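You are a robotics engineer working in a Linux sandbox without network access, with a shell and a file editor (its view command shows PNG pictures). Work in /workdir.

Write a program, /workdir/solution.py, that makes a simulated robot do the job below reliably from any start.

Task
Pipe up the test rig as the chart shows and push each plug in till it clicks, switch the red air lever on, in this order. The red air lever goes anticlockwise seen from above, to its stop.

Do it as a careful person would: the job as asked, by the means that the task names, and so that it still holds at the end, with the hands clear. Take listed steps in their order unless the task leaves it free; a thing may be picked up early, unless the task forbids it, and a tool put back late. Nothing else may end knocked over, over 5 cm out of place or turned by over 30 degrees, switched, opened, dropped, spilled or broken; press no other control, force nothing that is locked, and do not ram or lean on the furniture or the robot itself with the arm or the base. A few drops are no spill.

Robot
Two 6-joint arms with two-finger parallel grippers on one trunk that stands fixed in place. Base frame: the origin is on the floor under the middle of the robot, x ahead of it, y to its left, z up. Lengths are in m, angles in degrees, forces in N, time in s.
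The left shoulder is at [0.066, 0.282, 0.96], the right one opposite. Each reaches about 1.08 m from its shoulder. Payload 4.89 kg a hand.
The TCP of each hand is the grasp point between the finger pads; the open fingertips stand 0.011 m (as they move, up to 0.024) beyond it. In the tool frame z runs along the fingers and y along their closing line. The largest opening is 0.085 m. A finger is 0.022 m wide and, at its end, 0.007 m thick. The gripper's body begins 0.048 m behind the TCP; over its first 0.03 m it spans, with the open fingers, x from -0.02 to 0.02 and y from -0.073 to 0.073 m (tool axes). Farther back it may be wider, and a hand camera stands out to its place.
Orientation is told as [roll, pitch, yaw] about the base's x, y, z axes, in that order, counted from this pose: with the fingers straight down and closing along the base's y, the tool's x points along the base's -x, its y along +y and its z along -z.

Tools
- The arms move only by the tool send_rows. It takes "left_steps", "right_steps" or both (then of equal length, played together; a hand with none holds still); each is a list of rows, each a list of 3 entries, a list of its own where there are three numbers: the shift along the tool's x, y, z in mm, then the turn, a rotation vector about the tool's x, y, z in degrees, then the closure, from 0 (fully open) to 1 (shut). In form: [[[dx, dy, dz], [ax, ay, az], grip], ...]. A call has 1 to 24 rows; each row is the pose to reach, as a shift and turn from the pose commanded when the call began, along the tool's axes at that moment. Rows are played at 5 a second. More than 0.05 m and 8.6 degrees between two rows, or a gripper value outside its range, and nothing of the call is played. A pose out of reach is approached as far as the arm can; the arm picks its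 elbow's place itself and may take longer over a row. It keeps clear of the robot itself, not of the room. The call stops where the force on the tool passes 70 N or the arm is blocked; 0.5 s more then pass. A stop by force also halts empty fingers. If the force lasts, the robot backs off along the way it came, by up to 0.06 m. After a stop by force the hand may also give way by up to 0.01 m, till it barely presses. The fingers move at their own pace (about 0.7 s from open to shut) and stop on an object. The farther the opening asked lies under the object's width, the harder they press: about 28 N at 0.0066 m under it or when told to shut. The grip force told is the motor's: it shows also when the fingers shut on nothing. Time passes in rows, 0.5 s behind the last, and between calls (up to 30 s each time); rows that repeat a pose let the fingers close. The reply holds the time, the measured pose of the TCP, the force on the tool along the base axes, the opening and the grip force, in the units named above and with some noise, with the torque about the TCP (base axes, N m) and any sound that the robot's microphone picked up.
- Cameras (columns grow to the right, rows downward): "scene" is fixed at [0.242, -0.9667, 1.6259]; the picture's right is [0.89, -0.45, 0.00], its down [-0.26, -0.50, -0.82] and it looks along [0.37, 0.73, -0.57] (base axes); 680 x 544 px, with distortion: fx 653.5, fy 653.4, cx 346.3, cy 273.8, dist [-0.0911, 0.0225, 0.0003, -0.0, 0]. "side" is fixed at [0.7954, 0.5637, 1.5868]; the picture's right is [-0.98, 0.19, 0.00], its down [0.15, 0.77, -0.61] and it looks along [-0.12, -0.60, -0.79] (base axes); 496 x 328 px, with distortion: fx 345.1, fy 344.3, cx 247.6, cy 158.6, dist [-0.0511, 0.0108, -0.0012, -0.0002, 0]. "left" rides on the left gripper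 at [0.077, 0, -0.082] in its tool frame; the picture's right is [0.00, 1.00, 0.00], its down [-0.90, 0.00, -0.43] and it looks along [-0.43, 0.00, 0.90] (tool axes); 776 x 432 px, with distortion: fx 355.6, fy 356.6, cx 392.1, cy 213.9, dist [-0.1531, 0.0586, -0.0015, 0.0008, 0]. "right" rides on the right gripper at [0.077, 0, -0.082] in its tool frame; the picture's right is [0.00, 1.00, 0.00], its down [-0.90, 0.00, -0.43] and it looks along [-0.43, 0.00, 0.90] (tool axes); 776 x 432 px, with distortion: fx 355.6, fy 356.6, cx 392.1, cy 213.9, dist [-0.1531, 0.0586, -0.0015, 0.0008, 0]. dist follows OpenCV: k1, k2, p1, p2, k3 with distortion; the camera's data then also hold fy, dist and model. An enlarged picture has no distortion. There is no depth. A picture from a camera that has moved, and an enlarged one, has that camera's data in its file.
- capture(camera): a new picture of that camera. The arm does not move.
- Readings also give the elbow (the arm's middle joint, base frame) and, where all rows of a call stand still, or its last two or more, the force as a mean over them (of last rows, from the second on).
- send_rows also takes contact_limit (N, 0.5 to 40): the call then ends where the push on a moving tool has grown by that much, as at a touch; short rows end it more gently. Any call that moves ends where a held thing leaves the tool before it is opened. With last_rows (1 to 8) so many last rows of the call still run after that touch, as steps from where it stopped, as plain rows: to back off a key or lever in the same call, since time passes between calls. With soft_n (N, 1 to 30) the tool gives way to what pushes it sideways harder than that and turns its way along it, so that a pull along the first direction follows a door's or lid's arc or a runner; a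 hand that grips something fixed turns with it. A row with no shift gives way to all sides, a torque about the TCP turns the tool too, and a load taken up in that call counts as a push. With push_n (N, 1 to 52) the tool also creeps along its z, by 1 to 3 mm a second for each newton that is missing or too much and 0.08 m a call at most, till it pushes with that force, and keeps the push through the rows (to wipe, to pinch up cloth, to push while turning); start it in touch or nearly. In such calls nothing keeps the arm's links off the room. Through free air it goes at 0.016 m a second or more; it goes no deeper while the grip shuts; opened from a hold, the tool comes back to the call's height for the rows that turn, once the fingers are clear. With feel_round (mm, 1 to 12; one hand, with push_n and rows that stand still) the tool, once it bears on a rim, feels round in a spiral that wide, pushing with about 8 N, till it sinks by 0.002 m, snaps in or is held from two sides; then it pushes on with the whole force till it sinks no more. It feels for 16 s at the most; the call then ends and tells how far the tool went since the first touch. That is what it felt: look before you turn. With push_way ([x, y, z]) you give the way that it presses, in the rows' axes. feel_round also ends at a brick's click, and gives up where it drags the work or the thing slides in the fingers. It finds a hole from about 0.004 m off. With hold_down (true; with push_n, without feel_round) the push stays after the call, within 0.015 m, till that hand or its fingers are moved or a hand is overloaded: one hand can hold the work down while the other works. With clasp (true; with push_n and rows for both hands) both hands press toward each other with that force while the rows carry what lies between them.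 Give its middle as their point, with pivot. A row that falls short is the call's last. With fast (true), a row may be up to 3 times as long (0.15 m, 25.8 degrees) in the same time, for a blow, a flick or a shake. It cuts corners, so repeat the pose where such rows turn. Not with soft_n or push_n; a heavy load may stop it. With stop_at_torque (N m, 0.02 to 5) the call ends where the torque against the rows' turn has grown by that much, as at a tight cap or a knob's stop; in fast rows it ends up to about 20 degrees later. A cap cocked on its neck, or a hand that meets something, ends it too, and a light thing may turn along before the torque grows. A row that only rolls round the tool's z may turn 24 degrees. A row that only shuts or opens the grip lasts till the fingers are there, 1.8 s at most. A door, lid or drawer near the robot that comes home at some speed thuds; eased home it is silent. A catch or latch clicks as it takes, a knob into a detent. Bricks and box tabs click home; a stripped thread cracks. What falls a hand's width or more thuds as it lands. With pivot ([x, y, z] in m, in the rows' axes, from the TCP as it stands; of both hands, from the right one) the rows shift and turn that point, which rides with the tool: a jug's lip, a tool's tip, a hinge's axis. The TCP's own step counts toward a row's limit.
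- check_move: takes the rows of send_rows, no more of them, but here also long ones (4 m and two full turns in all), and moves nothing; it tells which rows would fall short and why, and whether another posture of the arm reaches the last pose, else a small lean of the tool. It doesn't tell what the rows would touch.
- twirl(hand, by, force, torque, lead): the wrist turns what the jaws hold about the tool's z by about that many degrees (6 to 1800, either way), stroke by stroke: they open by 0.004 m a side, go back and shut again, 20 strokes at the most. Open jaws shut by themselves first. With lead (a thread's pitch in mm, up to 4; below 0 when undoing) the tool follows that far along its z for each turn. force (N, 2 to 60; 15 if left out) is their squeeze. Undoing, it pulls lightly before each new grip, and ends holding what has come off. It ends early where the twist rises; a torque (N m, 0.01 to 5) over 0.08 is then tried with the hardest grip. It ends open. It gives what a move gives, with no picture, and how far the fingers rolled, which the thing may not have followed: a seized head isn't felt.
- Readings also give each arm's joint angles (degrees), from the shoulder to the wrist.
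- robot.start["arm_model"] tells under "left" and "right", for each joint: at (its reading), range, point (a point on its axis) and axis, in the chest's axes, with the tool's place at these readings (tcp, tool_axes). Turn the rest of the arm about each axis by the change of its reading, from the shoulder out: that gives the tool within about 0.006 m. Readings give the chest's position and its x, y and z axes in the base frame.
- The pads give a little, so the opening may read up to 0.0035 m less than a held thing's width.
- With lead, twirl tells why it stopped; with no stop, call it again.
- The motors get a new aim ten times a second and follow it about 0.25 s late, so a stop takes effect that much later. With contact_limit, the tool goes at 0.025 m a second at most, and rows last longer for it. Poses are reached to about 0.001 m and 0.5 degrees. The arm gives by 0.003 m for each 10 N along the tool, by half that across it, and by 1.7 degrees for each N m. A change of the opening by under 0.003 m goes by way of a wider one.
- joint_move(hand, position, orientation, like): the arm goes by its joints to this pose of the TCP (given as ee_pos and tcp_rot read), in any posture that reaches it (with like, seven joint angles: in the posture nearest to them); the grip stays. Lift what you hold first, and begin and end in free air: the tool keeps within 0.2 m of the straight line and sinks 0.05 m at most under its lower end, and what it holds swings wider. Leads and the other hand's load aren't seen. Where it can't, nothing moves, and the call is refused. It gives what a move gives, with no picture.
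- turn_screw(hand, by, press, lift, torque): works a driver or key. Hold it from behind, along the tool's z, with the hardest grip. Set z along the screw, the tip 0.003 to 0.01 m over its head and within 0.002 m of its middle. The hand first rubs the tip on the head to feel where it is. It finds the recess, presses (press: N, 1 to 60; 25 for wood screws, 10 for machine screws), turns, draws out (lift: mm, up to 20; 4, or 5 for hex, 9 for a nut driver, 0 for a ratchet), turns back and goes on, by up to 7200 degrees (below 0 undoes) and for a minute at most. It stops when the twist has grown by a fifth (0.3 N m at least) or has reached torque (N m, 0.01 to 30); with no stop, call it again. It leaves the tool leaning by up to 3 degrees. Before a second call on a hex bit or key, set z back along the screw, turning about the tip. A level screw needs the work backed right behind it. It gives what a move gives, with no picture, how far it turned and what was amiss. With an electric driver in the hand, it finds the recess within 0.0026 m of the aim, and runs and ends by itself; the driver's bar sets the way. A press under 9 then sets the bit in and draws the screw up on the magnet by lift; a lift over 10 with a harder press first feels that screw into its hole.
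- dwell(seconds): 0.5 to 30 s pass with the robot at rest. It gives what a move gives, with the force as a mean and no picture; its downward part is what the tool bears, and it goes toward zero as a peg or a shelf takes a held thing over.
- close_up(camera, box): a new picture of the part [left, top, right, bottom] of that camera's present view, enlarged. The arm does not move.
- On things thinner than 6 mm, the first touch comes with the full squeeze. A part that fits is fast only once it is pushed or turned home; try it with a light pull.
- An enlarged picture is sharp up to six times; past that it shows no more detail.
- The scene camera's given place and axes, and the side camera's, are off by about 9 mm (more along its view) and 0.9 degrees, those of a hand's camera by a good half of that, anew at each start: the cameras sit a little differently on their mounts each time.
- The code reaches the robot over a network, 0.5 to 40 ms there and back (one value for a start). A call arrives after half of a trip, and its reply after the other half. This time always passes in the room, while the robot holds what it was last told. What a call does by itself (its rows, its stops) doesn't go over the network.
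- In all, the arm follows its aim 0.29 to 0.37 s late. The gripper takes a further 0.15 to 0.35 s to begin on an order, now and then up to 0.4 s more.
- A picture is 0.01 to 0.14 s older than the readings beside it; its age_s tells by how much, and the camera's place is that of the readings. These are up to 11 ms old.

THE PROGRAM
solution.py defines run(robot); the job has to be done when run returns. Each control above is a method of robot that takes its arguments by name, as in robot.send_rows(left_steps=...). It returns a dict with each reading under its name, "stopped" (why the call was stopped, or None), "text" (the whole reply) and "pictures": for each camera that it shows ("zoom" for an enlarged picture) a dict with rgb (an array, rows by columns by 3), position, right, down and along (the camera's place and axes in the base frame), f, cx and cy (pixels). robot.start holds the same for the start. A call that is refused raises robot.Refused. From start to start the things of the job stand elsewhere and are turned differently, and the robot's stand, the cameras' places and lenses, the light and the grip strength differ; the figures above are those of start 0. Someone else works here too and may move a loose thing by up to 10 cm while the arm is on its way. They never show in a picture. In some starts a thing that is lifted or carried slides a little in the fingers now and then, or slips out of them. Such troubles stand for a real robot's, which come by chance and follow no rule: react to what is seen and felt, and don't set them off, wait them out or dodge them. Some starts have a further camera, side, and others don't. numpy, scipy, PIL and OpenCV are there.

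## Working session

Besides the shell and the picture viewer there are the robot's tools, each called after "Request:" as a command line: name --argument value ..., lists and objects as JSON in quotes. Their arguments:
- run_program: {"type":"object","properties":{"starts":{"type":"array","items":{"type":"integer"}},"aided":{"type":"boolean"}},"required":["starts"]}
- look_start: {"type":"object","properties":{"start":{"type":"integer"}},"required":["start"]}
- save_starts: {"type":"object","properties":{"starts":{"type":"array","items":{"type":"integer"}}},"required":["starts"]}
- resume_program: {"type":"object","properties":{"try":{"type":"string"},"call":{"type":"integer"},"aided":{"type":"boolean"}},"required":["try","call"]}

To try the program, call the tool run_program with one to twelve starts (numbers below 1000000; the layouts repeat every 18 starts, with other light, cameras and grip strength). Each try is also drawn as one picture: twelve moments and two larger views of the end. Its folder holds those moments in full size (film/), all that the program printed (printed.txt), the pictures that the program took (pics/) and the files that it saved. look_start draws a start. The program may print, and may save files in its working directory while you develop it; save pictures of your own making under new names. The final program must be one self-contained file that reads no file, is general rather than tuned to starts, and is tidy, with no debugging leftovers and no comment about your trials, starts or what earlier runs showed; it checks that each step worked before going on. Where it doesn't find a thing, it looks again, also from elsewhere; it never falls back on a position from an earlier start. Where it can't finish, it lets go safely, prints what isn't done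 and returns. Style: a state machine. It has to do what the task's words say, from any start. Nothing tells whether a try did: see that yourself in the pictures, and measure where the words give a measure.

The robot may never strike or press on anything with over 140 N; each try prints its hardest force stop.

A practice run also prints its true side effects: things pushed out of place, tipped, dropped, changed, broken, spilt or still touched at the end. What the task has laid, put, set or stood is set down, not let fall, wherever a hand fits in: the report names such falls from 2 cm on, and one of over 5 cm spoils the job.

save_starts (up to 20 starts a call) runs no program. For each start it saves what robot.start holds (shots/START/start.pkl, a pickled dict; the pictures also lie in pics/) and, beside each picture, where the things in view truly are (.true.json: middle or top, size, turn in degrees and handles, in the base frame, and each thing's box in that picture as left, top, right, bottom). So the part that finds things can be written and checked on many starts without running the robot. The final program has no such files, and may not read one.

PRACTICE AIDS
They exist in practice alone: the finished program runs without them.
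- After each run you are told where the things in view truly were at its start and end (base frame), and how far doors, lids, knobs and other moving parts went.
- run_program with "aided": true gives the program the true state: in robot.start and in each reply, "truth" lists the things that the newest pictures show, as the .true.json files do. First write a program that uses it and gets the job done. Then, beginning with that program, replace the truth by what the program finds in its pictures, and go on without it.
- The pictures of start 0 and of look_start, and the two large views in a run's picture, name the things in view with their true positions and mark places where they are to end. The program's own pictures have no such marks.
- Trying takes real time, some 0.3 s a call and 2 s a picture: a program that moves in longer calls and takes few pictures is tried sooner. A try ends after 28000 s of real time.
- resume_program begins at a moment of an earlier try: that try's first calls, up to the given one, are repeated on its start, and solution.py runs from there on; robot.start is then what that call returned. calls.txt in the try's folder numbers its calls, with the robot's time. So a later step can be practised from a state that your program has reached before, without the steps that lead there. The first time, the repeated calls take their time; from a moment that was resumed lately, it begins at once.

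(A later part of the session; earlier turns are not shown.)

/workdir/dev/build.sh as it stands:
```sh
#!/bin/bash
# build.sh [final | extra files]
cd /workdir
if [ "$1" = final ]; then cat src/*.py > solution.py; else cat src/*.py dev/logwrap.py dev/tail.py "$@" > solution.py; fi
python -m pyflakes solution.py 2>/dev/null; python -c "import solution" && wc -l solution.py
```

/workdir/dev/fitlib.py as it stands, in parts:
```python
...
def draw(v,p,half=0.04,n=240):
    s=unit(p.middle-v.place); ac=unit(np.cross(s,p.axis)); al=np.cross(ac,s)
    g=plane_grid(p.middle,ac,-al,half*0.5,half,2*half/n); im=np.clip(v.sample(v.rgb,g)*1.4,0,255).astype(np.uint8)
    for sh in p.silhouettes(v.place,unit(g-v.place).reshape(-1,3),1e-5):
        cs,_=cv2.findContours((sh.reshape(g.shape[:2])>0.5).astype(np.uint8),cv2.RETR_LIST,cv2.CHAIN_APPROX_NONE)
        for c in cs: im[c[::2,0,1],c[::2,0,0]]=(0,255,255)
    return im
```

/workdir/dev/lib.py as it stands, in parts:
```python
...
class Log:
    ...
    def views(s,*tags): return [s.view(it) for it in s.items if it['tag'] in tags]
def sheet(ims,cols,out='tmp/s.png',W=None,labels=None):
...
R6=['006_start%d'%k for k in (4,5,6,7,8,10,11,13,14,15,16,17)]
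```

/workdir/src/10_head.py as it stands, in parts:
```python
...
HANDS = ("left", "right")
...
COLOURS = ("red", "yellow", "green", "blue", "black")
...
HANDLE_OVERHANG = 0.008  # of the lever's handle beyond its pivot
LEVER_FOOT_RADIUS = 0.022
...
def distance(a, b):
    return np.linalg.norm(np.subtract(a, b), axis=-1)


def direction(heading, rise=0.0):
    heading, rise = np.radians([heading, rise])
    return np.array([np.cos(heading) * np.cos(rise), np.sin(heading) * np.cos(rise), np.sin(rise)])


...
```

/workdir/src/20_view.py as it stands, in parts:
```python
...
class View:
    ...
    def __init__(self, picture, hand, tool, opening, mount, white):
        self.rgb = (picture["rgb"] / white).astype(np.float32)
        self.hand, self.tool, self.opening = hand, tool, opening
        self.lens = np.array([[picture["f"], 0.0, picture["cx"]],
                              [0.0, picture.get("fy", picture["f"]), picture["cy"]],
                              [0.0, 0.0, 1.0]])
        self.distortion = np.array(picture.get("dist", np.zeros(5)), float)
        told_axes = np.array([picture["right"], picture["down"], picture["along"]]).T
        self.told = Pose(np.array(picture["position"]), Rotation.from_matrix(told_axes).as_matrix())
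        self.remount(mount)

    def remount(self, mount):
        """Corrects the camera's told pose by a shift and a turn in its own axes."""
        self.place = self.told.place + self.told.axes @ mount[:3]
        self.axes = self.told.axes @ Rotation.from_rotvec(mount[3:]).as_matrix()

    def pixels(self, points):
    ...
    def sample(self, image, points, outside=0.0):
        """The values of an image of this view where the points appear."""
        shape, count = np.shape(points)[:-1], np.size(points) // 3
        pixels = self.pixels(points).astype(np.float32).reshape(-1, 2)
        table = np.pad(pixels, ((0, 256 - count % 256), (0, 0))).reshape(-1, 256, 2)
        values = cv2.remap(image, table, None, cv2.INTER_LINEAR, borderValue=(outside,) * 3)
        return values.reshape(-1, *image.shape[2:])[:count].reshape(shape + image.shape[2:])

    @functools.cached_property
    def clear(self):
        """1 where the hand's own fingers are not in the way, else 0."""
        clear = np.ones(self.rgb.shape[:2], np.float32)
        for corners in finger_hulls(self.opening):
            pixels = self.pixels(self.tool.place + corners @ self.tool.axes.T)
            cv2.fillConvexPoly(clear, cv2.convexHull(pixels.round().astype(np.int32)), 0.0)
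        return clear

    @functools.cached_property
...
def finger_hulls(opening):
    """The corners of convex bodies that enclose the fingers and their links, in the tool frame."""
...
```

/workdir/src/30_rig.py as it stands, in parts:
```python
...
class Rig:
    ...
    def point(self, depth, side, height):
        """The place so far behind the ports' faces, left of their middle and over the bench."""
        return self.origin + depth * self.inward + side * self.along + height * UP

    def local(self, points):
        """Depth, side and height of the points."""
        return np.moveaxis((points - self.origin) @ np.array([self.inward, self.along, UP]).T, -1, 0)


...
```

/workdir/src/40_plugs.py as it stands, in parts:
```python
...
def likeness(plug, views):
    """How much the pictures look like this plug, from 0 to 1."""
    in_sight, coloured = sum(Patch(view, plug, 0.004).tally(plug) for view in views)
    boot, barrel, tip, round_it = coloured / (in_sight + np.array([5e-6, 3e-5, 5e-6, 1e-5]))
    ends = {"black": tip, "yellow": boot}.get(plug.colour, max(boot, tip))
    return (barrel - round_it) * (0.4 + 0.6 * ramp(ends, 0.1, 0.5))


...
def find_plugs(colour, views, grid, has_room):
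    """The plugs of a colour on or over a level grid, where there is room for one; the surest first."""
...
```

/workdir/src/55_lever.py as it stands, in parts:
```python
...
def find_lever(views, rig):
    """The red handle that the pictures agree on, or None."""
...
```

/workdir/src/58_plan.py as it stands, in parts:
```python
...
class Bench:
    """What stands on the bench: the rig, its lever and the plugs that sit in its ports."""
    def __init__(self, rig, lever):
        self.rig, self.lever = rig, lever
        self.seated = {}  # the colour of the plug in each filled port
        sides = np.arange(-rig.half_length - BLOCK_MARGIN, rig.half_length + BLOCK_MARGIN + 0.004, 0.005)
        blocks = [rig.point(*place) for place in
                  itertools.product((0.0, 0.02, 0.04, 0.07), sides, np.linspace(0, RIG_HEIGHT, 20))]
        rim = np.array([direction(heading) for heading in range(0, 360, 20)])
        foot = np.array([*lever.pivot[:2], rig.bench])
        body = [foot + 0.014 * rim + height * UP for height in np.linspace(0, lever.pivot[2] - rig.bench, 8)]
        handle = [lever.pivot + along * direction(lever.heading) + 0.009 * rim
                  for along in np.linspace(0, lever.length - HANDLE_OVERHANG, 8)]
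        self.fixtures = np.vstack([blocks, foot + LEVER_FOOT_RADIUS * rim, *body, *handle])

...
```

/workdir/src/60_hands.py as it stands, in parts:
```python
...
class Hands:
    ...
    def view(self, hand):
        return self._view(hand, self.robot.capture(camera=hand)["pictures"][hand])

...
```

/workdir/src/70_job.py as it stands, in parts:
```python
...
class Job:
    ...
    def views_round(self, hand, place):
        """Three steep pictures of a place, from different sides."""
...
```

```bash
cd /workdir; cat src/60_hands.py src/70_job.py
```

```text
# ---------------------------------------------------------------- the hands

class Hands:
    """Moves the two hands, takes their pictures and keeps the newest readings."""

    MAX_ROWS, MAX_STEP, MAX_TURN = 24, 0.045, 8.0

    def __init__(self, robot):
        self.robot = robot
        self.readings = robot.start
        self.closure = {hand: 0.0 for hand in HANDS}
        self.mounts = {hand: np.zeros(6) for hand in HANDS}
        self.whites = {hand: np.ones(3) for hand in HANDS}
        self.sounds = Counter()

    def pose(self, hand):
        return Pose(np.array(self.readings[hand + "_ee_pos"]), tool_axes(*self.readings[hand + "_tcp_rot"]))

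    def opening(self, hand):
        return self.readings[hand + "_gripper_width"]

    def force(self, hand):
        return np.array(self.readings.get(hand + "_mean force", self.readings[hand + "_contact_force"]))

    def view(self, hand):
        return self._view(hand, self.robot.capture(camera=hand)["pictures"][hand])

    def close_view(self, hand, points):
        """An enlarged picture of the part of the hand camera's view that holds the points."""
        picture = self.robot.start["pictures"][hand]
        first = Pose(np.array(self.robot.start[hand + "_ee_pos"]),
                     tool_axes(*self.robot.start[hand + "_tcp_rot"]))
        now = self.pose(hand)
        as_at_first = (np.asarray(points) - now.place) @ now.axes @ first.axes.T + first.place
        pixels = self._view(hand, picture).pixels(as_at_first)
        size = np.array(picture["rgb"].shape[1::-1])
        half = size / 2 * np.clip((np.ptp(pixels, axis=0) / size).max(), 1 / 6, 1)
        middle = np.clip((pixels.min(0) + pixels.max(0)) / 2, half, size - half)
        box = np.round([*(middle - half), *(middle + half)]).astype(int).tolist()
        return self._view(hand, self.robot.close_up(camera=hand, box=box)["pictures"]["zoom"])

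    def _view(self, hand, picture):
        return View(picture, hand, self.pose(hand), self.opening(hand), self.mounts[hand], self.whites[hand])

    def move(self, hand, *poses, **options):
        return self.move_together({hand: poses}, **options)

    def nudge(self, hand, shift, **options):
        return self.move(hand, shifted(self.pose(hand), shift), **options)

    def plan_opening(self, hand, opening):
        """Lets the fingers go to this opening during the hand's next move."""
        self.closure[hand] = 1.0 - opening / OPENING

    def set_opening(self, hand, opening):
        self.plan_opening(hand, opening)
        self.move(hand, self.pose(hand), rest=0)

    def feel_round(self, hand, way, force):
        """Presses the way given while the tool feels round for a hole."""
        pose = self.pose(hand)
        self._send(**{hand + "_steps": [self._row(hand, pose, pose)] * 2}, push_n=force,
                   push_way=(way @ pose.axes).tolist(), feel_round=4)

    def reaches(self, hand, *poses):
        rows = [self._row(hand, self.pose(hand), pose) for pose in poses]
        try:
            return "fall short" not in self.robot.check_move(**{hand + "_steps": rows})["text"]
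        except self.robot.Refused:
            return False

    def move_together(self, paths, step=MAX_STEP, rest=1, **limits):
        """Takes each hand through its poses. Returns whether it went without being stopped."""
        rows = {hand: self._split(self.pose(hand), poses, step) for hand, poses in paths.items()}
        count = max(map(len, rows.values())) + rest
        rows = {hand: poses + poses[-1:] * (count - len(poses)) for hand, poses in rows.items()}
        bases = {hand: self.pose(hand) for hand in paths}
        for first in range(0, count, self.MAX_ROWS):
            parts = {hand: poses[first:first + self.MAX_ROWS] for hand, poses in rows.items()}
            steps = {hand + "_steps": [self._row(hand, bases[hand], pose) for pose in poses]
                     for hand, poses in parts.items()}
            if not self._send(**steps, **limits):
                return False
            bases = {hand: poses[-1] for hand, poses in parts.items()}
        return True

    def _send(self, **arguments):
        try:
            self.readings = self.robot.send_rows(**arguments)
        except self.robot.Refused as refusal:
            raise Setback(f"a move was refused: {refusal}") from refusal
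        self.sounds.update(sound for sound in ("snap", "pop") if sound in str(self.readings.get("heard")))
        return self.readings["stopped"] is None

    def _row(self, hand, base, pose):
        turn = Rotation.from_matrix(base.axes.T @ pose.axes).as_rotvec(degrees=True)
        return [(1000 * (pose.place - base.place) @ base.axes).tolist(), turn.tolist(), self.closure[hand]]

    def _split(self, last, poses, step):
        rows = []
        for pose in poses:
            turn = Rotation.from_matrix(last.axes.T @ pose.axes).as_rotvec(degrees=True)
            count = int(max(distance(last.place, pose.place) / step, np.linalg.norm(turn) / self.MAX_TURN)) + 1
            for share in np.arange(1, count + 1) / count:
                rows.append(Pose(last.place + share * (pose.place - last.place),
                                 last.axes @ Rotation.from_rotvec(share * turn, degrees=True).as_matrix()))
            last = pose
        return rows


# ---------------------------------------------------------------- the job

LEVEL_HOLD = Hold(np.array([AHEAD + TIP_END, 0, -BELOW]) @ leaning(LEAN, 0), 0.0)


class State(enum.Enum):
    SURVEY = "find the ports and the lever, and calibrate the hand cameras"
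    READ_CHART = "learn which hose joins which ports"
    CHOOSE = "find the loose plugs and choose the next"
    INSPECT = "look closely at that plug and at what lies round it"
    SHIFT = "draw a badly lying plug to a free place"
    GRASP = "take the plug"
    CARRY = "bring it before its port"
    INSERT = "push it in till it clicks"
    LET_GO = "set down whatever the hand still holds, and lift the hand"
    VERIFY = "see that the plugs sit in their ports"
    RESEAT = "push home a plug that stands out"
    SWITCH_ON = "turn the air lever to its stop"
    FINISH = "take the hands away and report"


class Job:
    """Each state is the method of its name. It returns the next state, or raises a Setback."""

    MAX_SETBACKS = 5  # of a state that is simply tried again
    MAX_TRIES = 18  # for one hose
    TRIED_AGAIN = (State.SURVEY, State.READ_CHART, State.LET_GO, State.VERIFY, State.SWITCH_ON)

    def __init__(self, robot):
        self.hands = Hands(robot)
        self.setbacks = Counter()
        self.rig = self.bench = None
        self.links = {}  # the two ports of each colour
        self.tries = Counter()  # for each colour
        self.history = {}  # for each port, the states that its plug has been through
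        self.hand, self.plug, self.port = HANDS[0], None, None
        self.grip, self.opening, self.path = None, PLUG_OPENING, None
        self.air_on = False

    def run(self):
        state = State.SURVEY
        while state is not State.FINISH:
            try:
                state = self.step(state)
            except Setback as setback:
                print(f"Could not {state.value}: {setback}.")
                state = self.after_setback(state)
        self.finish()

    def step(self, state):
        return getattr(self, state.name.lower())()

    def after_setback(self, state):
        self.setbacks[state] += 1
        if state not in self.TRIED_AGAIN:
            return State.LET_GO
        return state if self.setbacks[state] < self.MAX_SETBACKS else State.FINISH

    # ------------------------------------------------------------ moves and looks

    def route(self, hand, pose):
        """The way to a pose that keeps over everything on the bench."""
        floor = self.rig.bench + SAFE_HEIGHT
        now = self.hands.pose(hand)
        return [shifted(end, max(0.0, floor - end.place[2]) * UP) for end in (now, pose)] + [pose]

    def parked(self, hand):
        return Pose(self.rig.point(-0.3, SIDES[hand] * (self.rig.half_length + 0.17), 0.3), leaning(5, self.rig.heading))

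    def look_with_both(self, poses):
        """Opens both hands and takes them to the poses, given for the left and the right one."""
        for hand in HANDS:
            self.hands.plan_opening(hand, OPENING)
        self.hands.move_together({hand: self.route(hand, pose) for hand, pose in zip(HANDS, poses)}, rest=2)

    def go_alone(self, hand, pose, opening):
        """Takes one hand to a pose, and the other out of its way."""
        self.hands.plan_opening(hand, opening)
        paths = {each: self.route(each, pose if each == hand else self.parked(each)) for each in HANDS}
        if not self.hands.move_together(paths, rest=2):
            self.hands.move(hand, pose, rest=2)

    def views_round(self, hand, place):
        """Three steep pictures of a place, from different sides."""
        views = []
        for lean, heading in ((3, 55), (-13, 0), (3, -55)):
            pose = looking_at(place, 0.27, lean, self.rig.heading + SIDES[hand] * heading)
            self.go_alone(hand, pose, OPENING)
            views.append(self.hands.view(hand))
        return views

    def come_down(self, pose, slack):
        """Brings the working hand gently down to a pose."""
        self.hands.move(self.hand, withdrawn(pose, 0.012), step=0.01, rest=0, contact_limit=5)
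        if distance(self.hands.pose(self.hand).place, pose.place) < 0.016:
            self.hands.move(self.hand, pose, step=0.003, contact_limit=5)
        if distance(self.hands.pose(self.hand).place, pose.place) > slack:
            raise Setback("something stopped the hand on its way down")

    def hover(self, pose, opening):
        """Takes the working hand over a pose and makes sure that the plug still lies where it did."""
        self.go_alone(self.hand, withdrawn(pose, 0.1), opening)
        self.hands.move(self.hand, withdrawn(pose, 0.07))
        view = self.hands.view(self.hand)
        if view.sample(view.clear, self.plug.middle) > 0.5 and likeness(self.plug, [view]) < 0.2:
            raise Setback("the plug no longer lies where it did")

    def holds(self, width):
        return abs(self.hands.opening(self.hand) - width) < 0.002

    def held_plug(self):
        """The plug in the working hand, as that hand's camera sees it."""
        if not self.holds(2 * BARREL_RADIUS):
            raise Setback("the fingers do not hold just the plug")
        tool = self.hands.pose(self.hand)
        level = tool.axes @ leaning(LEAN, 0).T
        middle = tool.place + level @ [AHEAD, 0, -BELOW]
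        view = self.hands.close_view(self.hand, middle + np.outer([-0.04, 0.05], level[:, 0]))
        guesses = [Plug(self.plug.colour, middle + shift * level[:, 0], level @ direction(0, rise))
                   for shift, rise in ((0, 0), (0, 12), (0, -12), (0.006, 0))]
        plug = max((fitted(guess, [view], slack=(0.003, 0.001, 0.003, 10, 3)) for guess in guesses),
                   key=lambda plug: likeness(plug, [view]))
        ahead, _, above = (plug.middle - middle) @ level
        rise = np.degrees(np.arcsin(plug.axis @ level[:, 2]))
        if likeness(plug, [view]) < 0.35 or not -0.0045 < ahead < 0.008 or abs(above) > 0.005 or abs(rise) > 9:
            raise Setback("the plug does not sit well in the fingers")
        tip = np.array([AHEAD + ahead, 0, above - BELOW]) + TIP_END * direction(0, rise)
        return Hold(tip @ leaning(LEAN, 0), rise)

    def before_port(self, hold, gap, lift=0.0):
        """The pose that sets the held plug in line with its port, with that gap between them."""
        axes = leaning(LEAN - hold.rise, self.rig.heading)
        return Pose(self.rig.ports[self.port] - gap * self.rig.inward + lift * UP - axes @ hold.tip, axes)

    def gap_to_port(self, hold):
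        tool = self.hands.pose(self.hand)
        return (self.rig.ports[self.port] - tool.place - tool.axes @ hold.tip) @ self.rig.inward

    def push_home(self, travel):
        """Pushes the held plug on by so much and then harder till it clicks. Returns whether it did."""
        clicks = self.hands.sounds["snap"]
        for length in (travel + 18 * GIVE, 0.003, 0.003):
            free = self.hands.nudge(self.hand, length * self.rig.inward, step=0.002, contact_limit=30)
            push = -self.hands.force(self.hand) @ self.rig.inward
            if self.hands.sounds["snap"] > clicks or push > 23 or not free:
                break
        if push > 3:
            self.hands.nudge(self.hand, -push * GIVE * self.rig.inward, step=0.003)
        return self.hands.sounds["snap"] > clicks

    def release(self):
        if self.hands.closure[self.hand] == 1.0:
            self.hands.set_opening(self.hand, max(self.opening, self.hands.opening(self.hand) + 0.006))
        self.hands.move(self.hand, withdrawn(self.hands.pose(self.hand), 0.09), step=0.02, rest=0)

    def free_ports(self, colour):
        return [port for port in self.links[colour] if port not in self.bench.seated]

    def hoses_to_do(self):
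        return [colour for colour in self.links if self.free_ports(colour) and self.tries[colour] < self.MAX_TRIES]

    # ------------------------------------------------------------ the states

    def survey(self):
        hands, attempt = self.hands, self.setbacks[State.SURVEY]
        offset = np.array([(0, 0, 0), (0, 0.08, 0.02), (0, -0.08, 0.02), (-0.08, 0, 0.05), (0.05, 0, 0.05)][attempt])
        views = {hand: [] for hand in HANDS}

        def look(poses):
            hands.move_together({hand: [pose] for hand, pose in zip(HANDS, poses)}, rest=3)
            for hand in HANDS:
                views[hand].append(hands.view(hand))

        for ahead, height in ((0.66, 1.02), (0.68, 0.92)):
            look(Pose(offset + [ahead, SIDES[hand] * 0.18, height], leaning(25, 0)) for hand in HANDS)
        rows = {hand: longest_row(rings_in_pair(*views[hand]), 0.006) for hand in HANDS}
        if min(map(len, rows.values())) < 3:
            raise Setback("too few ports are in sight")
        rough = Rig(longest_row(np.vstack(list(rows.values())), 0.02))
        for range_, lean, heading in ((0.22, 40, 0), (0.22, 30, 35), (0.26, 5, 0), (0.22, 30, -35), (0.2, 45, -10)):
            look(looking_at(rough.point(0, SIDES[hand] * 0.17, PORT_HEIGHT), range_, lean, rough.heading + heading)
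                 for hand in HANDS)
        self.rig, hands.mounts = calibrate(views, rows)
        lever = find_lever(views["left"], self.rig) or find_lever(views["right"], self.rig)
        if lever is None:
            raise Setback("the lever is not in sight")
        hands.whites = {hand: bench_white(views[hand], self.rig) for hand in HANDS}
        self.bench = Bench(self.rig, lever)
        return State.READ_CHART

    def read_chart(self):
        rig, attempt = self.rig, self.setbacks[State.READ_CHART]
        side, lean = ((0, 30), (-0.1, 22), (0.08, 22), (-0.05, 40), (0.05, 15))[attempt]
        self.look_with_both(looking_at(rig.point(0, SIDES[hand] * 0.16, 0.055), 0.26, lean + 10, rig.heading) for hand in HANDS)
        labels = [self.hands.close_view(hand, [rig.point(0, SIDES[hand] * side, 0.06) for side in (-0.04, rig.half_length + 0.04)])
                  for hand in HANDS]
        self.go_alone("right", looking_at(rig.point(0.2, side, 0.17), 0.5, lean, rig.heading), OPENING)
        _, field = chart_rows(self.hands.view("right"), rig)
        chart = self.hands.close_view("right", field(-0.5, 2.3, -1.2, 4.8)[::8, ::8].reshape(-1, 3))
        self.links = links_of_chart(chart, labels, rig)
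        print("The chart joins these ports, counted from the right:", self.links)
        return State.CHOOSE

    def choose(self):
        rig, bench, colours = self.rig, self.bench, self.hoses_to_do()
        if not colours or self.hands.sounds["pop"]:
            return State.VERIFY
        grid = bench.grid(rig.point(-0.13, 0, 0), rig.half_length + 0.35, 0.22, 0.002)
        for depth, side, height, lean in OVERVIEWS:
            self.look_with_both(Pose(rig.point(depth, SIDES[hand] * side, height), leaning(lean, rig.heading)) for hand in HANDS)
            views = [self.hands.view(hand) for hand in HANDS]
            loose = {colour: find_plugs(colour, views, grid, bench.has_room)[:len(self.free_ports(colour))] for colour in colours}
            colour = self.next_hose(loose)
            if len(loose[colour]) == len(self.free_ports(colour)):
                break
        self.tries[colour] += 1 if loose[colour] else 6
        if not loose[colour]:
            print(f"No loose {colour} plug is in sight.")
            return State.VERIFY
        self.plug, self.port = self.next_plug(loose[colour], self.free_ports(colour))
        history = self.history.setdefault(self.port, [])
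        side = rig.local(self.plug.middle)[1] + rig.local(rig.ports[self.port])[1]
        self.hand = HANDS[(side < 0.14) ^ (history.count("out of reach") % 2)]
        return State.INSPECT

    def next_hose(self, loose):
        """A begun hose comes first, one that resists last; else the order that hinders least."""
        costs = {(first, later): self.bench.hindrance(self.links[first], self.free_ports(later), loose[later])
                 for first, later in itertools.permutations(loose, 2)}
        order = min(itertools.permutations(loose), key=lambda order: sum(map(costs.get, itertools.combinations(order, 2))))
        return min(order, key=lambda colour: (self.tries[colour] // 6, len(self.free_ports(colour))))

    def next_plug(self, plugs, ports):
        """The right plug goes to the right port. The one that leads the way goes first, if a hand fits in."""
        plugs = sorted(plugs, key=lambda plug: self.rig.local(plug.middle)[1])
        if len(plugs) < len(ports):
            return plugs[0], min(ports, key=lambda port: distance(self.rig.ports[port], plugs[0].middle))
        leftward = (self.rig.ports[ports].mean(0) - np.mean([plug.middle for plug in plugs], 0)) @ self.rig.along > 0
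        pairs = list(zip(plugs, ports))[::-1 if leftward else 1]
        return max(pairs, key=lambda pair: self.bench.can_grasp(pair[0], self.bench.grasp_pose(pair[0])))

    def inspect(self):
        bench, history = self.bench, self.history[self.port]
        views = self.views_round(self.hand, self.plug.middle)
        near = find_plugs(self.plug.colour, views, bench.grid(self.plug.middle, 0.05, 0.05, 0.001), bench.has_room)
        if not near:
            raise Setback("the plug no longer lies where it did")
        self.plug = min(near, key=lambda plug: distance(plug.middle, self.plug.middle))
        hose = trace_hose(self.plug, views, self.rig)
        obstacles = obstacles_round(self.plug, hose, views, self.rig)
        self.grip, self.opening = bench.plan_grasp(self.plug, obstacles, 25 + 60 * history.count(State.SHIFT)), PLUG_OPENING
        if self.grip is not None and history[-1:] != [State.GRASP]:
            if self.hands.reaches(self.hand, self.grip, bench.grasp_pose(bench.seat(self.port, self.plug.colour))):
                return State.GRASP
            history.append("out of reach")
        self.grip, self.opening = bench.plan_pinch(self.plug, hose, obstacles, 3 * history.count("missed"))
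        self.path = bench.plan_shift(self.plug, self.grip, obstacles, self.port)
        if not self.hands.reaches(self.hand, self.grip, *self.path):
            history.append("out of reach")
            raise Setback("the plug is out of this hand's reach")
        return State.SHIFT

    def shift(self):
        history = self.history[self.port]
        print(f"Shifting a {self.plug.colour} plug to a free place.")
        self.hover(self.grip, self.opening)
        history.append("missed")
        self.come_down(self.grip, 0.004)
        self.hands.nudge(self.hand, 0.0005 * UP, rest=0)
        self.hands.set_opening(self.hand, 0.0)
        if not self.holds(2 * (BARREL_RADIUS if self.opening == PLUG_OPENING else HOSE_RADIUS) - 0.0005):
            raise Setback("the fingers missed it")
        history[-1] = State.SHIFT
        path = [shifted(pose, 0.005 * UP) for pose in (self.hands.pose(self.hand), *self.path)]
        self.hands.move(self.hand, *path, step=0.01, rest=0, contact_limit=5)
        return State.LET_GO

    def grasp(self):
        history = self.history[self.port]
        self.hover(self.grip, self.opening)
        history.append(State.GRASP)
        self.come_down(self.grip, 0.0035)
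        self.hands.set_opening(self.hand, 0.0)
        self.held_plug()
        history.append(State.CARRY)
        return State.CARRY

    def carry(self):
        start, end = self.hands.pose(self.hand), self.before_port(LEVEL_HOLD, 0.07, CARRY_LIFT)
        drawn = shifted(start, 0.004 * UP - 0.015 * self.plug.axis)
        clear = shifted(drawn, -max(0.0, self.rig.local(drawn.place)[0] + 0.085) * self.rig.inward)
        lifted = shifted(clear, (end.place - clear.place) * UP)
        limit = 5 + 2 * min(2, self.history[self.port].count(State.CARRY) - 1)
        if not self.hands.move(self.hand, drawn, clear, lifted, end, step=0.015, contact_limit=limit):
            raise Setback("its hose caught on something" if self.holds(2 * BARREL_RADIUS) else "it slipped out")
        return State.INSERT

    def insert(self):
        hands, hand = self.hands, self.hand
        for _ in range(3):
            hold = self.held_plug()
            way_in = [[self.before_port(hold, 0.018, CARRY_LIFT), self.before_port(hold, 0.014)]]
            way_in += [[self.before_port(hold, gap)] for gap in (0.007, 0.003, -0.006)]
            for poses in way_in:
                if not hands.move(hand, *poses, step=0.003 if len(poses) == 1 else 0.01, contact_limit=6):
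                    break
            if not self.holds(2 * BARREL_RADIUS):
                raise Setback("it slipped out")
            clicks = hands.sounds["snap"]
            if abs(self.gap_to_port(hold)) < 0.004:
                hands.feel_round(hand, self.rig.inward, 18)
            if self.gap_to_port(hold) < -0.004:
                clicked = hands.sounds["snap"] > clicks
                if self.push_home(self.gap_to_port(hold) + TIP_END - BARREL_HALF) or clicked:
                    self.bench.seated[self.port] = self.plug.colour
                    self.history.pop(self.port)
                    print(f"A {self.plug.colour} plug clicked into port {self.port}.")
                    self.release()
                    return State.CHOOSE
            hands.nudge(hand, min(0.0, self.gap_to_port(hold) - 0.016) * self.rig.inward, step=0.003, rest=0)
            hands.move(hand, self.before_port(hold, 0.018, CARRY_LIFT), self.before_port(hold, 0.07, CARRY_LIFT), step=0.015)
        raise Setback("it did not click")

    def let_go(self):
        hands, hand = self.hands, self.hand
        if hands.closure[hand] == 1.0 and hands.opening(hand) > 0.002:
            now = hands.pose(hand)
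            if self.rig.local(now.place)[2] > self.rig.local(self.grip.place)[2] + 0.01:
                clear = shifted(now, -max(0.0, self.rig.local(now.place)[0] + 0.1) * self.rig.inward)
                hands.move(hand, clear, step=0.015, rest=0, contact_limit=6)
            lowest = self.bench.over_bench(shifted(hands.pose(hand), -SAFE_HEIGHT * UP), 0.001)
            hands.move(hand, lowest, step=0.004, rest=0, contact_limit=4)
        if self.rig.local(hands.pose(hand).place)[2] < 0.1:
            self.release()
        return State.CHOOSE

    def verify(self):
        rig, bench = self.rig, self.bench
        self.hands.sounds["pop"] = 0
        views = []
        for lean, heading in ((-10, 0), (3, -30)):
            self.look_with_both(looking_at(rig.point(-0.02, SIDES[hand] * 0.16, PORT_HEIGHT), 0.26, lean, rig.heading + SIDES[hand] * heading)
                                for hand in HANDS)
            views += [self.hands.view(hand) for hand in HANDS]
        gaps = {}
        for colour, ports in self.links.items():
            for port in ports:
                found = plug_at_seat(bench.seat(port, colour), views)
                if found is None:
                    if bench.seated.pop(port, None):
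                        print(f"The {colour} plug has come out of port {port}.")
                elif self.tries[colour] < self.MAX_TRIES:
                    gaps[port] = found, distance(found.middle, bench.seat(port, colour).middle)
        for port, (plug, gap) in gaps.items():
            if gap > 0.004 or port not in bench.seated:
                self.plug, self.port = plug, port
                return State.RESEAT
        if len(bench.seated) == len(rig.ports):
            return State.SWITCH_ON
        return State.CHOOSE if self.hoses_to_do() else State.FINISH

    def reseat(self):
        print(f"Pushing the {self.plug.colour} plug in port {self.port} home again.")
        self.tries[self.plug.colour] += 3
        self.hand = HANDS[int(self.rig.local(self.plug.middle)[1] < 0.07)]
        self.grip, self.opening = self.bench.grasp_pose(self.plug), PLUG_OPENING
        self.go_alone(self.hand, withdrawn(self.grip, 0.07), self.opening)
        self.come_down(self.grip, 0.004)
        self.hands.set_opening(self.hand, 0.0)
        if self.holds(2 * BARREL_RADIUS):
            self.push_home(distance(self.plug.middle, self.bench.seat(self.port, self.plug.colour).middle))
            self.bench.seated[self.port] = self.plug.colour
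        self.release()
        return State.VERIFY

    def switch_on(self):
        hands, first = self.hands, self.bench.lever
        self.hand = hand = HANDS[int(self.rig.local(first.pivot)[1] < 0)]
        self.opening = 0.026

        def look():
            lever = find_lever(self.views_round(hand, first.pivot + 0.01 * direction(first.heading + 45)), self.rig)
            if lever is None:
                raise Setback("the lever is not in sight")
            return lever

        def astride(turn):
            heading = lever.heading + turn
            place = lever.pivot + 0.66 * lever.length * direction(heading) + (FINGER_END - 0.008) * UP
            return Pose(place, leaning(0, heading + 180))

        lever = look()
        self.go_alone(hand, withdrawn(astride(0), 0.05), self.opening)
        self.come_down(astride(0), 0.003)
        to_go = 90 - wrapped(lever.heading - first.heading)
        hands.move(hand, *map(astride, np.arange(0, to_go - 8, 5)), astride(to_go - 8), rest=0, contact_limit=14)
        reached = wrapped(heading_of(hands.pose(hand).place - lever.pivot) - lever.heading)
        stopped = not hands.move(hand, *map(astride, reached + np.arange(2, 48, 2)), contact_limit=10)
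        reached = wrapped(heading_of(hands.pose(hand).place - lever.pivot) - lever.heading)
        hands.move(hand, astride(reached - 3), withdrawn(astride(reached - 3), 0.07), step=0.02)
        turned = wrapped(look().heading - first.heading)
        if not stopped or turned < 80:
            raise Setback(f"it has turned by {turned:.0f} degrees and is not at its stop")
        print(f"The air lever has turned by {turned:.0f} degrees to its stop.")
        self.air_on = True
        return State.FINISH

    def finish(self):
        if self.rig is not None:
            self.look_with_both(map(self.parked, HANDS))
        if not self.links:
            print("Not done: the rig or its chart could not be made out, so nothing is piped up.")
        for colour in self.links:
            if self.free_ports(colour):
                print(f"Not done: the {colour} hose is missing in ports {self.free_ports(colour)}.")
        print("Done: the rig is piped up and the air is on." if self.air_on else "Not done: the air is not switched on.")


def run(robot):
    Job(robot).run()
```

```bash
cd /workdir; cat dev/lib.py dev/fitlib.py dev/roomlib.py dev/tail.py dev/logwrap.py
```

```text
import pickle, glob, sys, os, time
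os.chdir('/workdir')
for _f in sorted(glob.glob('src/*.py')): exec(compile(open(_f).read(), _f, 'exec'))
def dec(p):
    p=dict(p)
    if isinstance(p['rgb'],bytes): p['rgb']=cv2.imdecode(np.frombuffer(p['rgb'],np.uint8),1)
    return p
class Log:
    def __init__(s,run):
        s.d=pickle.load(open(f'runs/{run}/log.pkl','rb')); s.log=s.d['log']; s.mounts=s.d['mounts']
        s.rig=Rig(s.d['ports']) if s.d.get('ports') is not None else None
        s.items=[]; last=s.log[0][2]
        for i,(tag,kw,rep) in enumerate(s.log):
            if 'left_ee_pos' in rep: last=rep
            if i and rep.get('pictures'):
                for c,p in rep['pictures'].items():
                    s.items.append(dict(i=i,tag=tag.split(':')[0],zoom=c=='zoom',hand=kw.get('camera',c),pic=p,read=last,truth=rep.get('truth')))
        s.white=s.d.get('white') or {h:np.ones(3) for h in HANDS}
        if not s.d.get('white'):
            vs=s.views('cal'); s.white={h:bench_white([v for v in vs if v.hand==h],s.rig) for h in HANDS}
    def view(s,it):
        h=it['hand']; r=it['read']
        v=View(dec(it['pic']),h,Pose(np.array(r[h+'_ee_pos']),tool_axes(*r[h+'_tcp_rot'])),r[h+'_gripper_width'],s.mounts[h],s.white[h]); v.truth=it['truth']; v.tag=it['tag']; v.i=it['i']; return v
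    def views(s,*tags): return [s.view(it) for it in s.items if it['tag'] in tags]
def sheet(ims,cols,out='tmp/s.png',W=None,labels=None):
    ims=[np.clip(np.asarray(i),0,255).astype(np.uint8) for i in ims]
    ims=[np.dstack([i]*3) if i.ndim==2 else i for i in ims]
    if W: ims=[cv2.resize(i,None,fx=W/i.shape[1],fy=W/i.shape[1],interpolation=cv2.INTER_AREA) for i in ims]
    w=max(i.shape[1] for i in ims)+2; h=max(i.shape[0] for i in ims)+2
    S=np.zeros((h*((len(ims)+cols-1)//cols),w*cols,3),np.uint8)
    for k,i in enumerate(ims):
        S[k//cols*h:k//cols*h+i.shape[0],k%cols*w:k%cols*w+i.shape[1]]=i
        if labels: cv2.putText(S,str(labels[k]),(k%cols*w+4,k//cols*h+14),0,0.45,(255,0,255),1)
    cv2.imwrite(out,S[...,::-1])
R6=['006_start%d'%k for k in (4,5,6,7,8,10,11,13,14,15,16,17)]
exec(open('/workdir/dev/lib.py').read())
rng=np.random.default_rng(0)
def tplug(t): a=direction(t['yaw']+90,0); return Plug(t['name'][:-5],np.array(t['centre'])-0.002*a,a)
def draw(v,p,half=0.04,n=240):
    s=unit(p.middle-v.place); ac=unit(np.cross(s,p.axis)); al=np.cross(ac,s)
    g=plane_grid(p.middle,ac,-al,half*0.5,half,2*half/n); im=np.clip(v.sample(v.rgb,g)*1.4,0,255).astype(np.uint8)
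    for sh in p.silhouettes(v.place,unit(g-v.place).reshape(-1,3),1e-5):
        cs,_=cv2.findContours((sh.reshape(g.shape[:2])>0.5).astype(np.uint8),cv2.RETR_LIST,cv2.CHAIN_APPROX_NONE)
        for c in cs: im[c[::2,0,1],c[::2,0,0]]=(0,255,255)
    return im
exec(open('/workdir/dev/fitlib.py').read())
ims=[];labs=[];N=[]
def topdraw(v,p,hose,obs,pose=None,half=0.06,n=260):
    ax=unit(p.axis*[1,1,0]); lf=np.cross(UP,ax); c=p.point(-0.02); st=2*half/n
    g=plane_grid(c,-lf,-ax,half,half,st); im=np.clip(v.sample(v.rgb,g)*1.4,0,255).astype(np.uint8)
    def px(P): return np.c_[n/2-(P-c)@lf/st,n/2-(P-c)@ax/st].round().astype(int)
    for P,q in zip(obs,px(obs)):
        h=np.clip((P[2]-0.74)/0.05,0,1); cv2.circle(im,tuple(q),1,(int(255*h),int(255*(1-h)),255),-1)
    for q in px(hose): cv2.circle(im,tuple(q),2,(255,255,255),-1)
    if pose is not None: cv2.polylines(im,[px(np.array([pose.place+pose.axes@[x,y,FINGER_END] for x,y in((-.011,-.017),(.011,-.017),(.011,.017),(-.011,.017))]))],True,(255,128,0))
    return im
if __name__=='__main__':
  for run in R6[int(sys.argv[1])::2]:
    L=Log(run); rig=L.rig; its=[it for it in L.items if it['tag'] in('over','top','hover','closed')]
    for o1,o2,a,b,c in zip(*(its[k:] for k in range(5))):
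        if (a['tag'],b['tag'],c['tag'])!=('top','hover','closed'): continue
        vs=[L.view(x) for x in (a,b,o1,o2)]; tcp=np.array(c['read'][c['hand']+'_ee_pos'])
        t=min([t for t in b['truth'] if 'plug' in t['name']],key=lambda t:distance(t['centre'],tcp)); T=tplug(t)
        p=fitted(T,vs); t0=time.time(); hose=trace_hose(p,vs,rig); t1=time.time(); obs=obstacles_round(p,hose,vs,rig)
        pose=Pose(p.point(-0.008)+0.0212*UP,leaning(20,p.heading)); n=crowding(pose,0.02,obs); N.append(n)
        if n>0 or len(hose)<12: ims.append(topdraw(vs[0],p,hose,obs,pose)); labs.append(f"{run[9:]} {c['i']} n={n} h={len(hose)}")
  print(N,t1-t0,time.time()-t1); sheet(ims[:28],7,out='tmp/s%s.png'%sys.argv[1],labels=labs)


def run(robot):
    R = Logged(robot); job = Job(R); t0 = time.time(); G = globals()
    def spy(owner, name, keep=lambda a, r: r):
        f = owner[name] if isinstance(owner, dict) else getattr(owner, name)
        def g(*a, **k):
            r = f(*a, **k); R.notes.append((len(R.log), name, plain(keep(a, r)))); return r
        owner.__setitem__(name, g) if isinstance(owner, dict) else setattr(owner, name, g)
    def plain(x):
        if isinstance(x, dict): return {k: plain(v) for k, v in x.items()}
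        return [plain(y) for y in x] if isinstance(x, (list, tuple)) else x
    for n in ('find_plugs', 'find_lever', 'trace_hose', 'plug_at_seat'): spy(G, n)
    spy(G, 'obstacles_round', lambda a, r: r.astype(np.float32)); spy(Job, 'held_plug')
    step = job.step
    def logged_step(state):
        R.tag = state.name
        R.notes.append((len(R.log), 'state', plain((state.name, job.hand, job.port, job.plug, job.grip, job.path, job.opening))))
        try: return step(state)
        except Setback as e: R.notes.append((len(R.log), 'setback', str(e))); raise
    job.step = logged_step
    try: dev_setup(job); job.run()
    except Exception: traceback.print_exc()
    finally:
        R.save(mounts=job.hands.mounts, ports=job.rig.ports if job.rig else None, white=job.hands.whites, lever=plain(job.bench.lever) if job.bench else None)
        print('real', round(time.time() - t0), 'sim', job.hands.readings['t'])
def dev_setup(job): pass


# ---- development only
import pickle, time, traceback
class Logged:
    def __init__(s, robot):
        s._r = robot; s.start = robot.start; s.Refused = robot.Refused; s.log = [('start', {}, robot.start)]; s.tag = ''; s.notes = []; s.truth = robot.start.get('truth')
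    def __getattr__(s, name):
        f = getattr(s._r, name)
        def call(**kw):
            rep = f(**kw); s.log.append((s.tag + ':' + name, kw, rep))
            if rep.get('truth'): s.truth = rep['truth']
            return rep
        return call
    def save(s, **extra):
        out = []
        for tag, kw, rep in s.log:
            rep = dict(rep)
            if rep.get('pictures'):
                rep['pictures'] = {c: dict(p, rgb=cv2.imencode('.png', p['rgb'])[1].tobytes()) for c, p in rep['pictures'].items()}
            out.append((tag, kw, rep))
        pickle.dump(dict(log=out, notes=s.notes, **extra), open('log.pkl', 'wb'))
```

```bash
cd /workdir; cat > tmp/t1.py <<'E'
exec(open('/workdir/dev/fitlib.py').read())
ims=[];labs=[]
for run in R6[:8]:
    L=Log(run); rig=L.rig
    cal=L.views('cal'); lever=find_lever([v for v in cal if v.hand=='left'],rig)
    b=Bench(rig,lever)
    vs=L.views('over')[:2]
    grid=b.grid(rig.point(-0.13,0,0),rig.half_length+0.35,0.22,0.002)
    T=[t for t in vs[1].truth+vs[0].truth if 'plug' in t['name']]
    for c in COLOURS:
        for p in find_plugs(c,vs,grid,b.has_room):
            d=min(distance(t['centre'],p.middle) for t in T if t['name'].startswith(c))
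            if d>0.008:
                print(run,c,np.round(rig.local(p.middle),3),round(p.heading),round(p.rise),round(likeness(p,vs),2),'lever',np.round(rig.local(lever.pivot),3),[float(v.sample(v.clear,p.middle)) for v in vs])
                for v in vs: ims.append(draw(v,p,0.06)); labs.append(run[9:]+c)
sheet(ims,10,labels=labs)
E
python tmp/t1.py
```

```text
006_start4 red [0.026 0.363 0.024] -128 -9 0.52 lever [0.007 0.342 0.054] [1.0, 0.0]
006_start5 red [0.038 0.372 0.008] -129 -11 0.49 lever [0.007 0.341 0.054] [1.0, 0.0]
006_start6 red [0.027 0.351 0.025] -166 2 0.59 lever [0.007 0.343 0.054] [0.80078125, 0.0]
006_start7 red [0.039 0.357 0.007] -159 2 0.6 lever [0.007 0.341 0.054] [1.0, 0.0]
006_start7 blue [ 0.081 -0.078  0.007] -47 0 0.47 lever [0.007 0.341 0.054] [0.0, 1.0]
006_start8 red [0.04  0.363 0.007] 179 1 0.68 lever [0.007 0.343 0.054] [1.0, 0.0]
006_start8 blue [ 0.076 -0.081  0.007] -66 2 0.47 lever [0.007 0.343 0.054] [0.0, 1.0]
006_start11 red [0.023 0.351 0.028] -157 2 0.61 lever [0.006 0.341 0.054] [1.0, 0.0]
```

```bash
cd /workdir; python - <<'E'
import re
def sub(f,a,b,n=1):
    s=open(f).read(); assert s.count(a)>=1,(f,a); open(f,'w').write(s.replace(a,b) if n==0 else s.replace(a,b,n))
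sub('src/20_view.py','''        self.remount(mount)

''','''        self.remount(mount)
        self.clear = np.ones(self.rgb.shape[:2], np.float32)  # 0 where a known thing is in the way
        for corners in finger_hulls(opening):
            self.leave_out(tool.place + corners @ tool.axes.T)

''')
s=open('src/20_view.py').read()
a=s.index('    @functools.cached_property\n    def clear'); b=s.index('    @functools.cached_property\n    def masks')
s=s[:a]+'''    def leave_out(self, corners):
        """Marks the part of the picture that a convex body covers."""
        cv2.fillConvexPoly(self.clear, cv2.convexHull(self.pixels(corners).round().astype(np.int32)), 0.0)
        return self

'''+s[b:]
open('src/20_view.py','w').write(s)
sub('src/58_plan.py','''        handle = [lever.pivot + along * direction(lever.heading) + 0.009 * rim
                  for along in np.linspace(0, lever.length - HANDLE_OVERHANG, 8)]
        self.fixtures = np.vstack([blocks, foot + LEVER_FOOT_RADIUS * rim, *body, *handle])''','''        self.handle = np.vstack([lever.pivot + along * direction(lever.heading) + 0.014 * rim
                                 for along in np.linspace(0, lever.length - HANDLE_OVERHANG, 8)])
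        self.fixtures = np.vstack([blocks, foot + LEVER_FOOT_RADIUS * rim, *body, self.handle])''')
sub('src/70_job.py','''rig.point(-0.13, 0, 0), rig.half_length + 0.35, 0.22, 0.002)''','''rig.point(-0.15, 0, 0), rig.half_length + 0.35, 0.2, 0.002)''')
sub('src/70_job.py','''            views = [self.hands.view(hand) for hand in HANDS]
            loose''','''            views = [self.hands.view(hand).leave_out(bench.handle) for hand in HANDS]
            loose''')
sub('src/70_job.py','''views = self.views_round(self.hand, self.plug.middle)
''','''views = [view.leave_out(bench.handle) for view in self.views_round(self.hand, self.plug.middle)]
''')
E
sed -i "s/vs=L.views('over')\[:2\]/vs=[v.leave_out(b.handle) for v in L.views('over')[:2]]/; s/rig.point(-0.13,0,0),rig.half_length+0.35,0.22/rig.point(-0.15,0,0),rig.half_length+0.35,0.2/; s/R6\[:8\]/R6/; s/^sheet/if ims: sheet/" tmp/t1.py; python tmp/t1.py; dev/build.sh
```

```text
1416 solution.py
```

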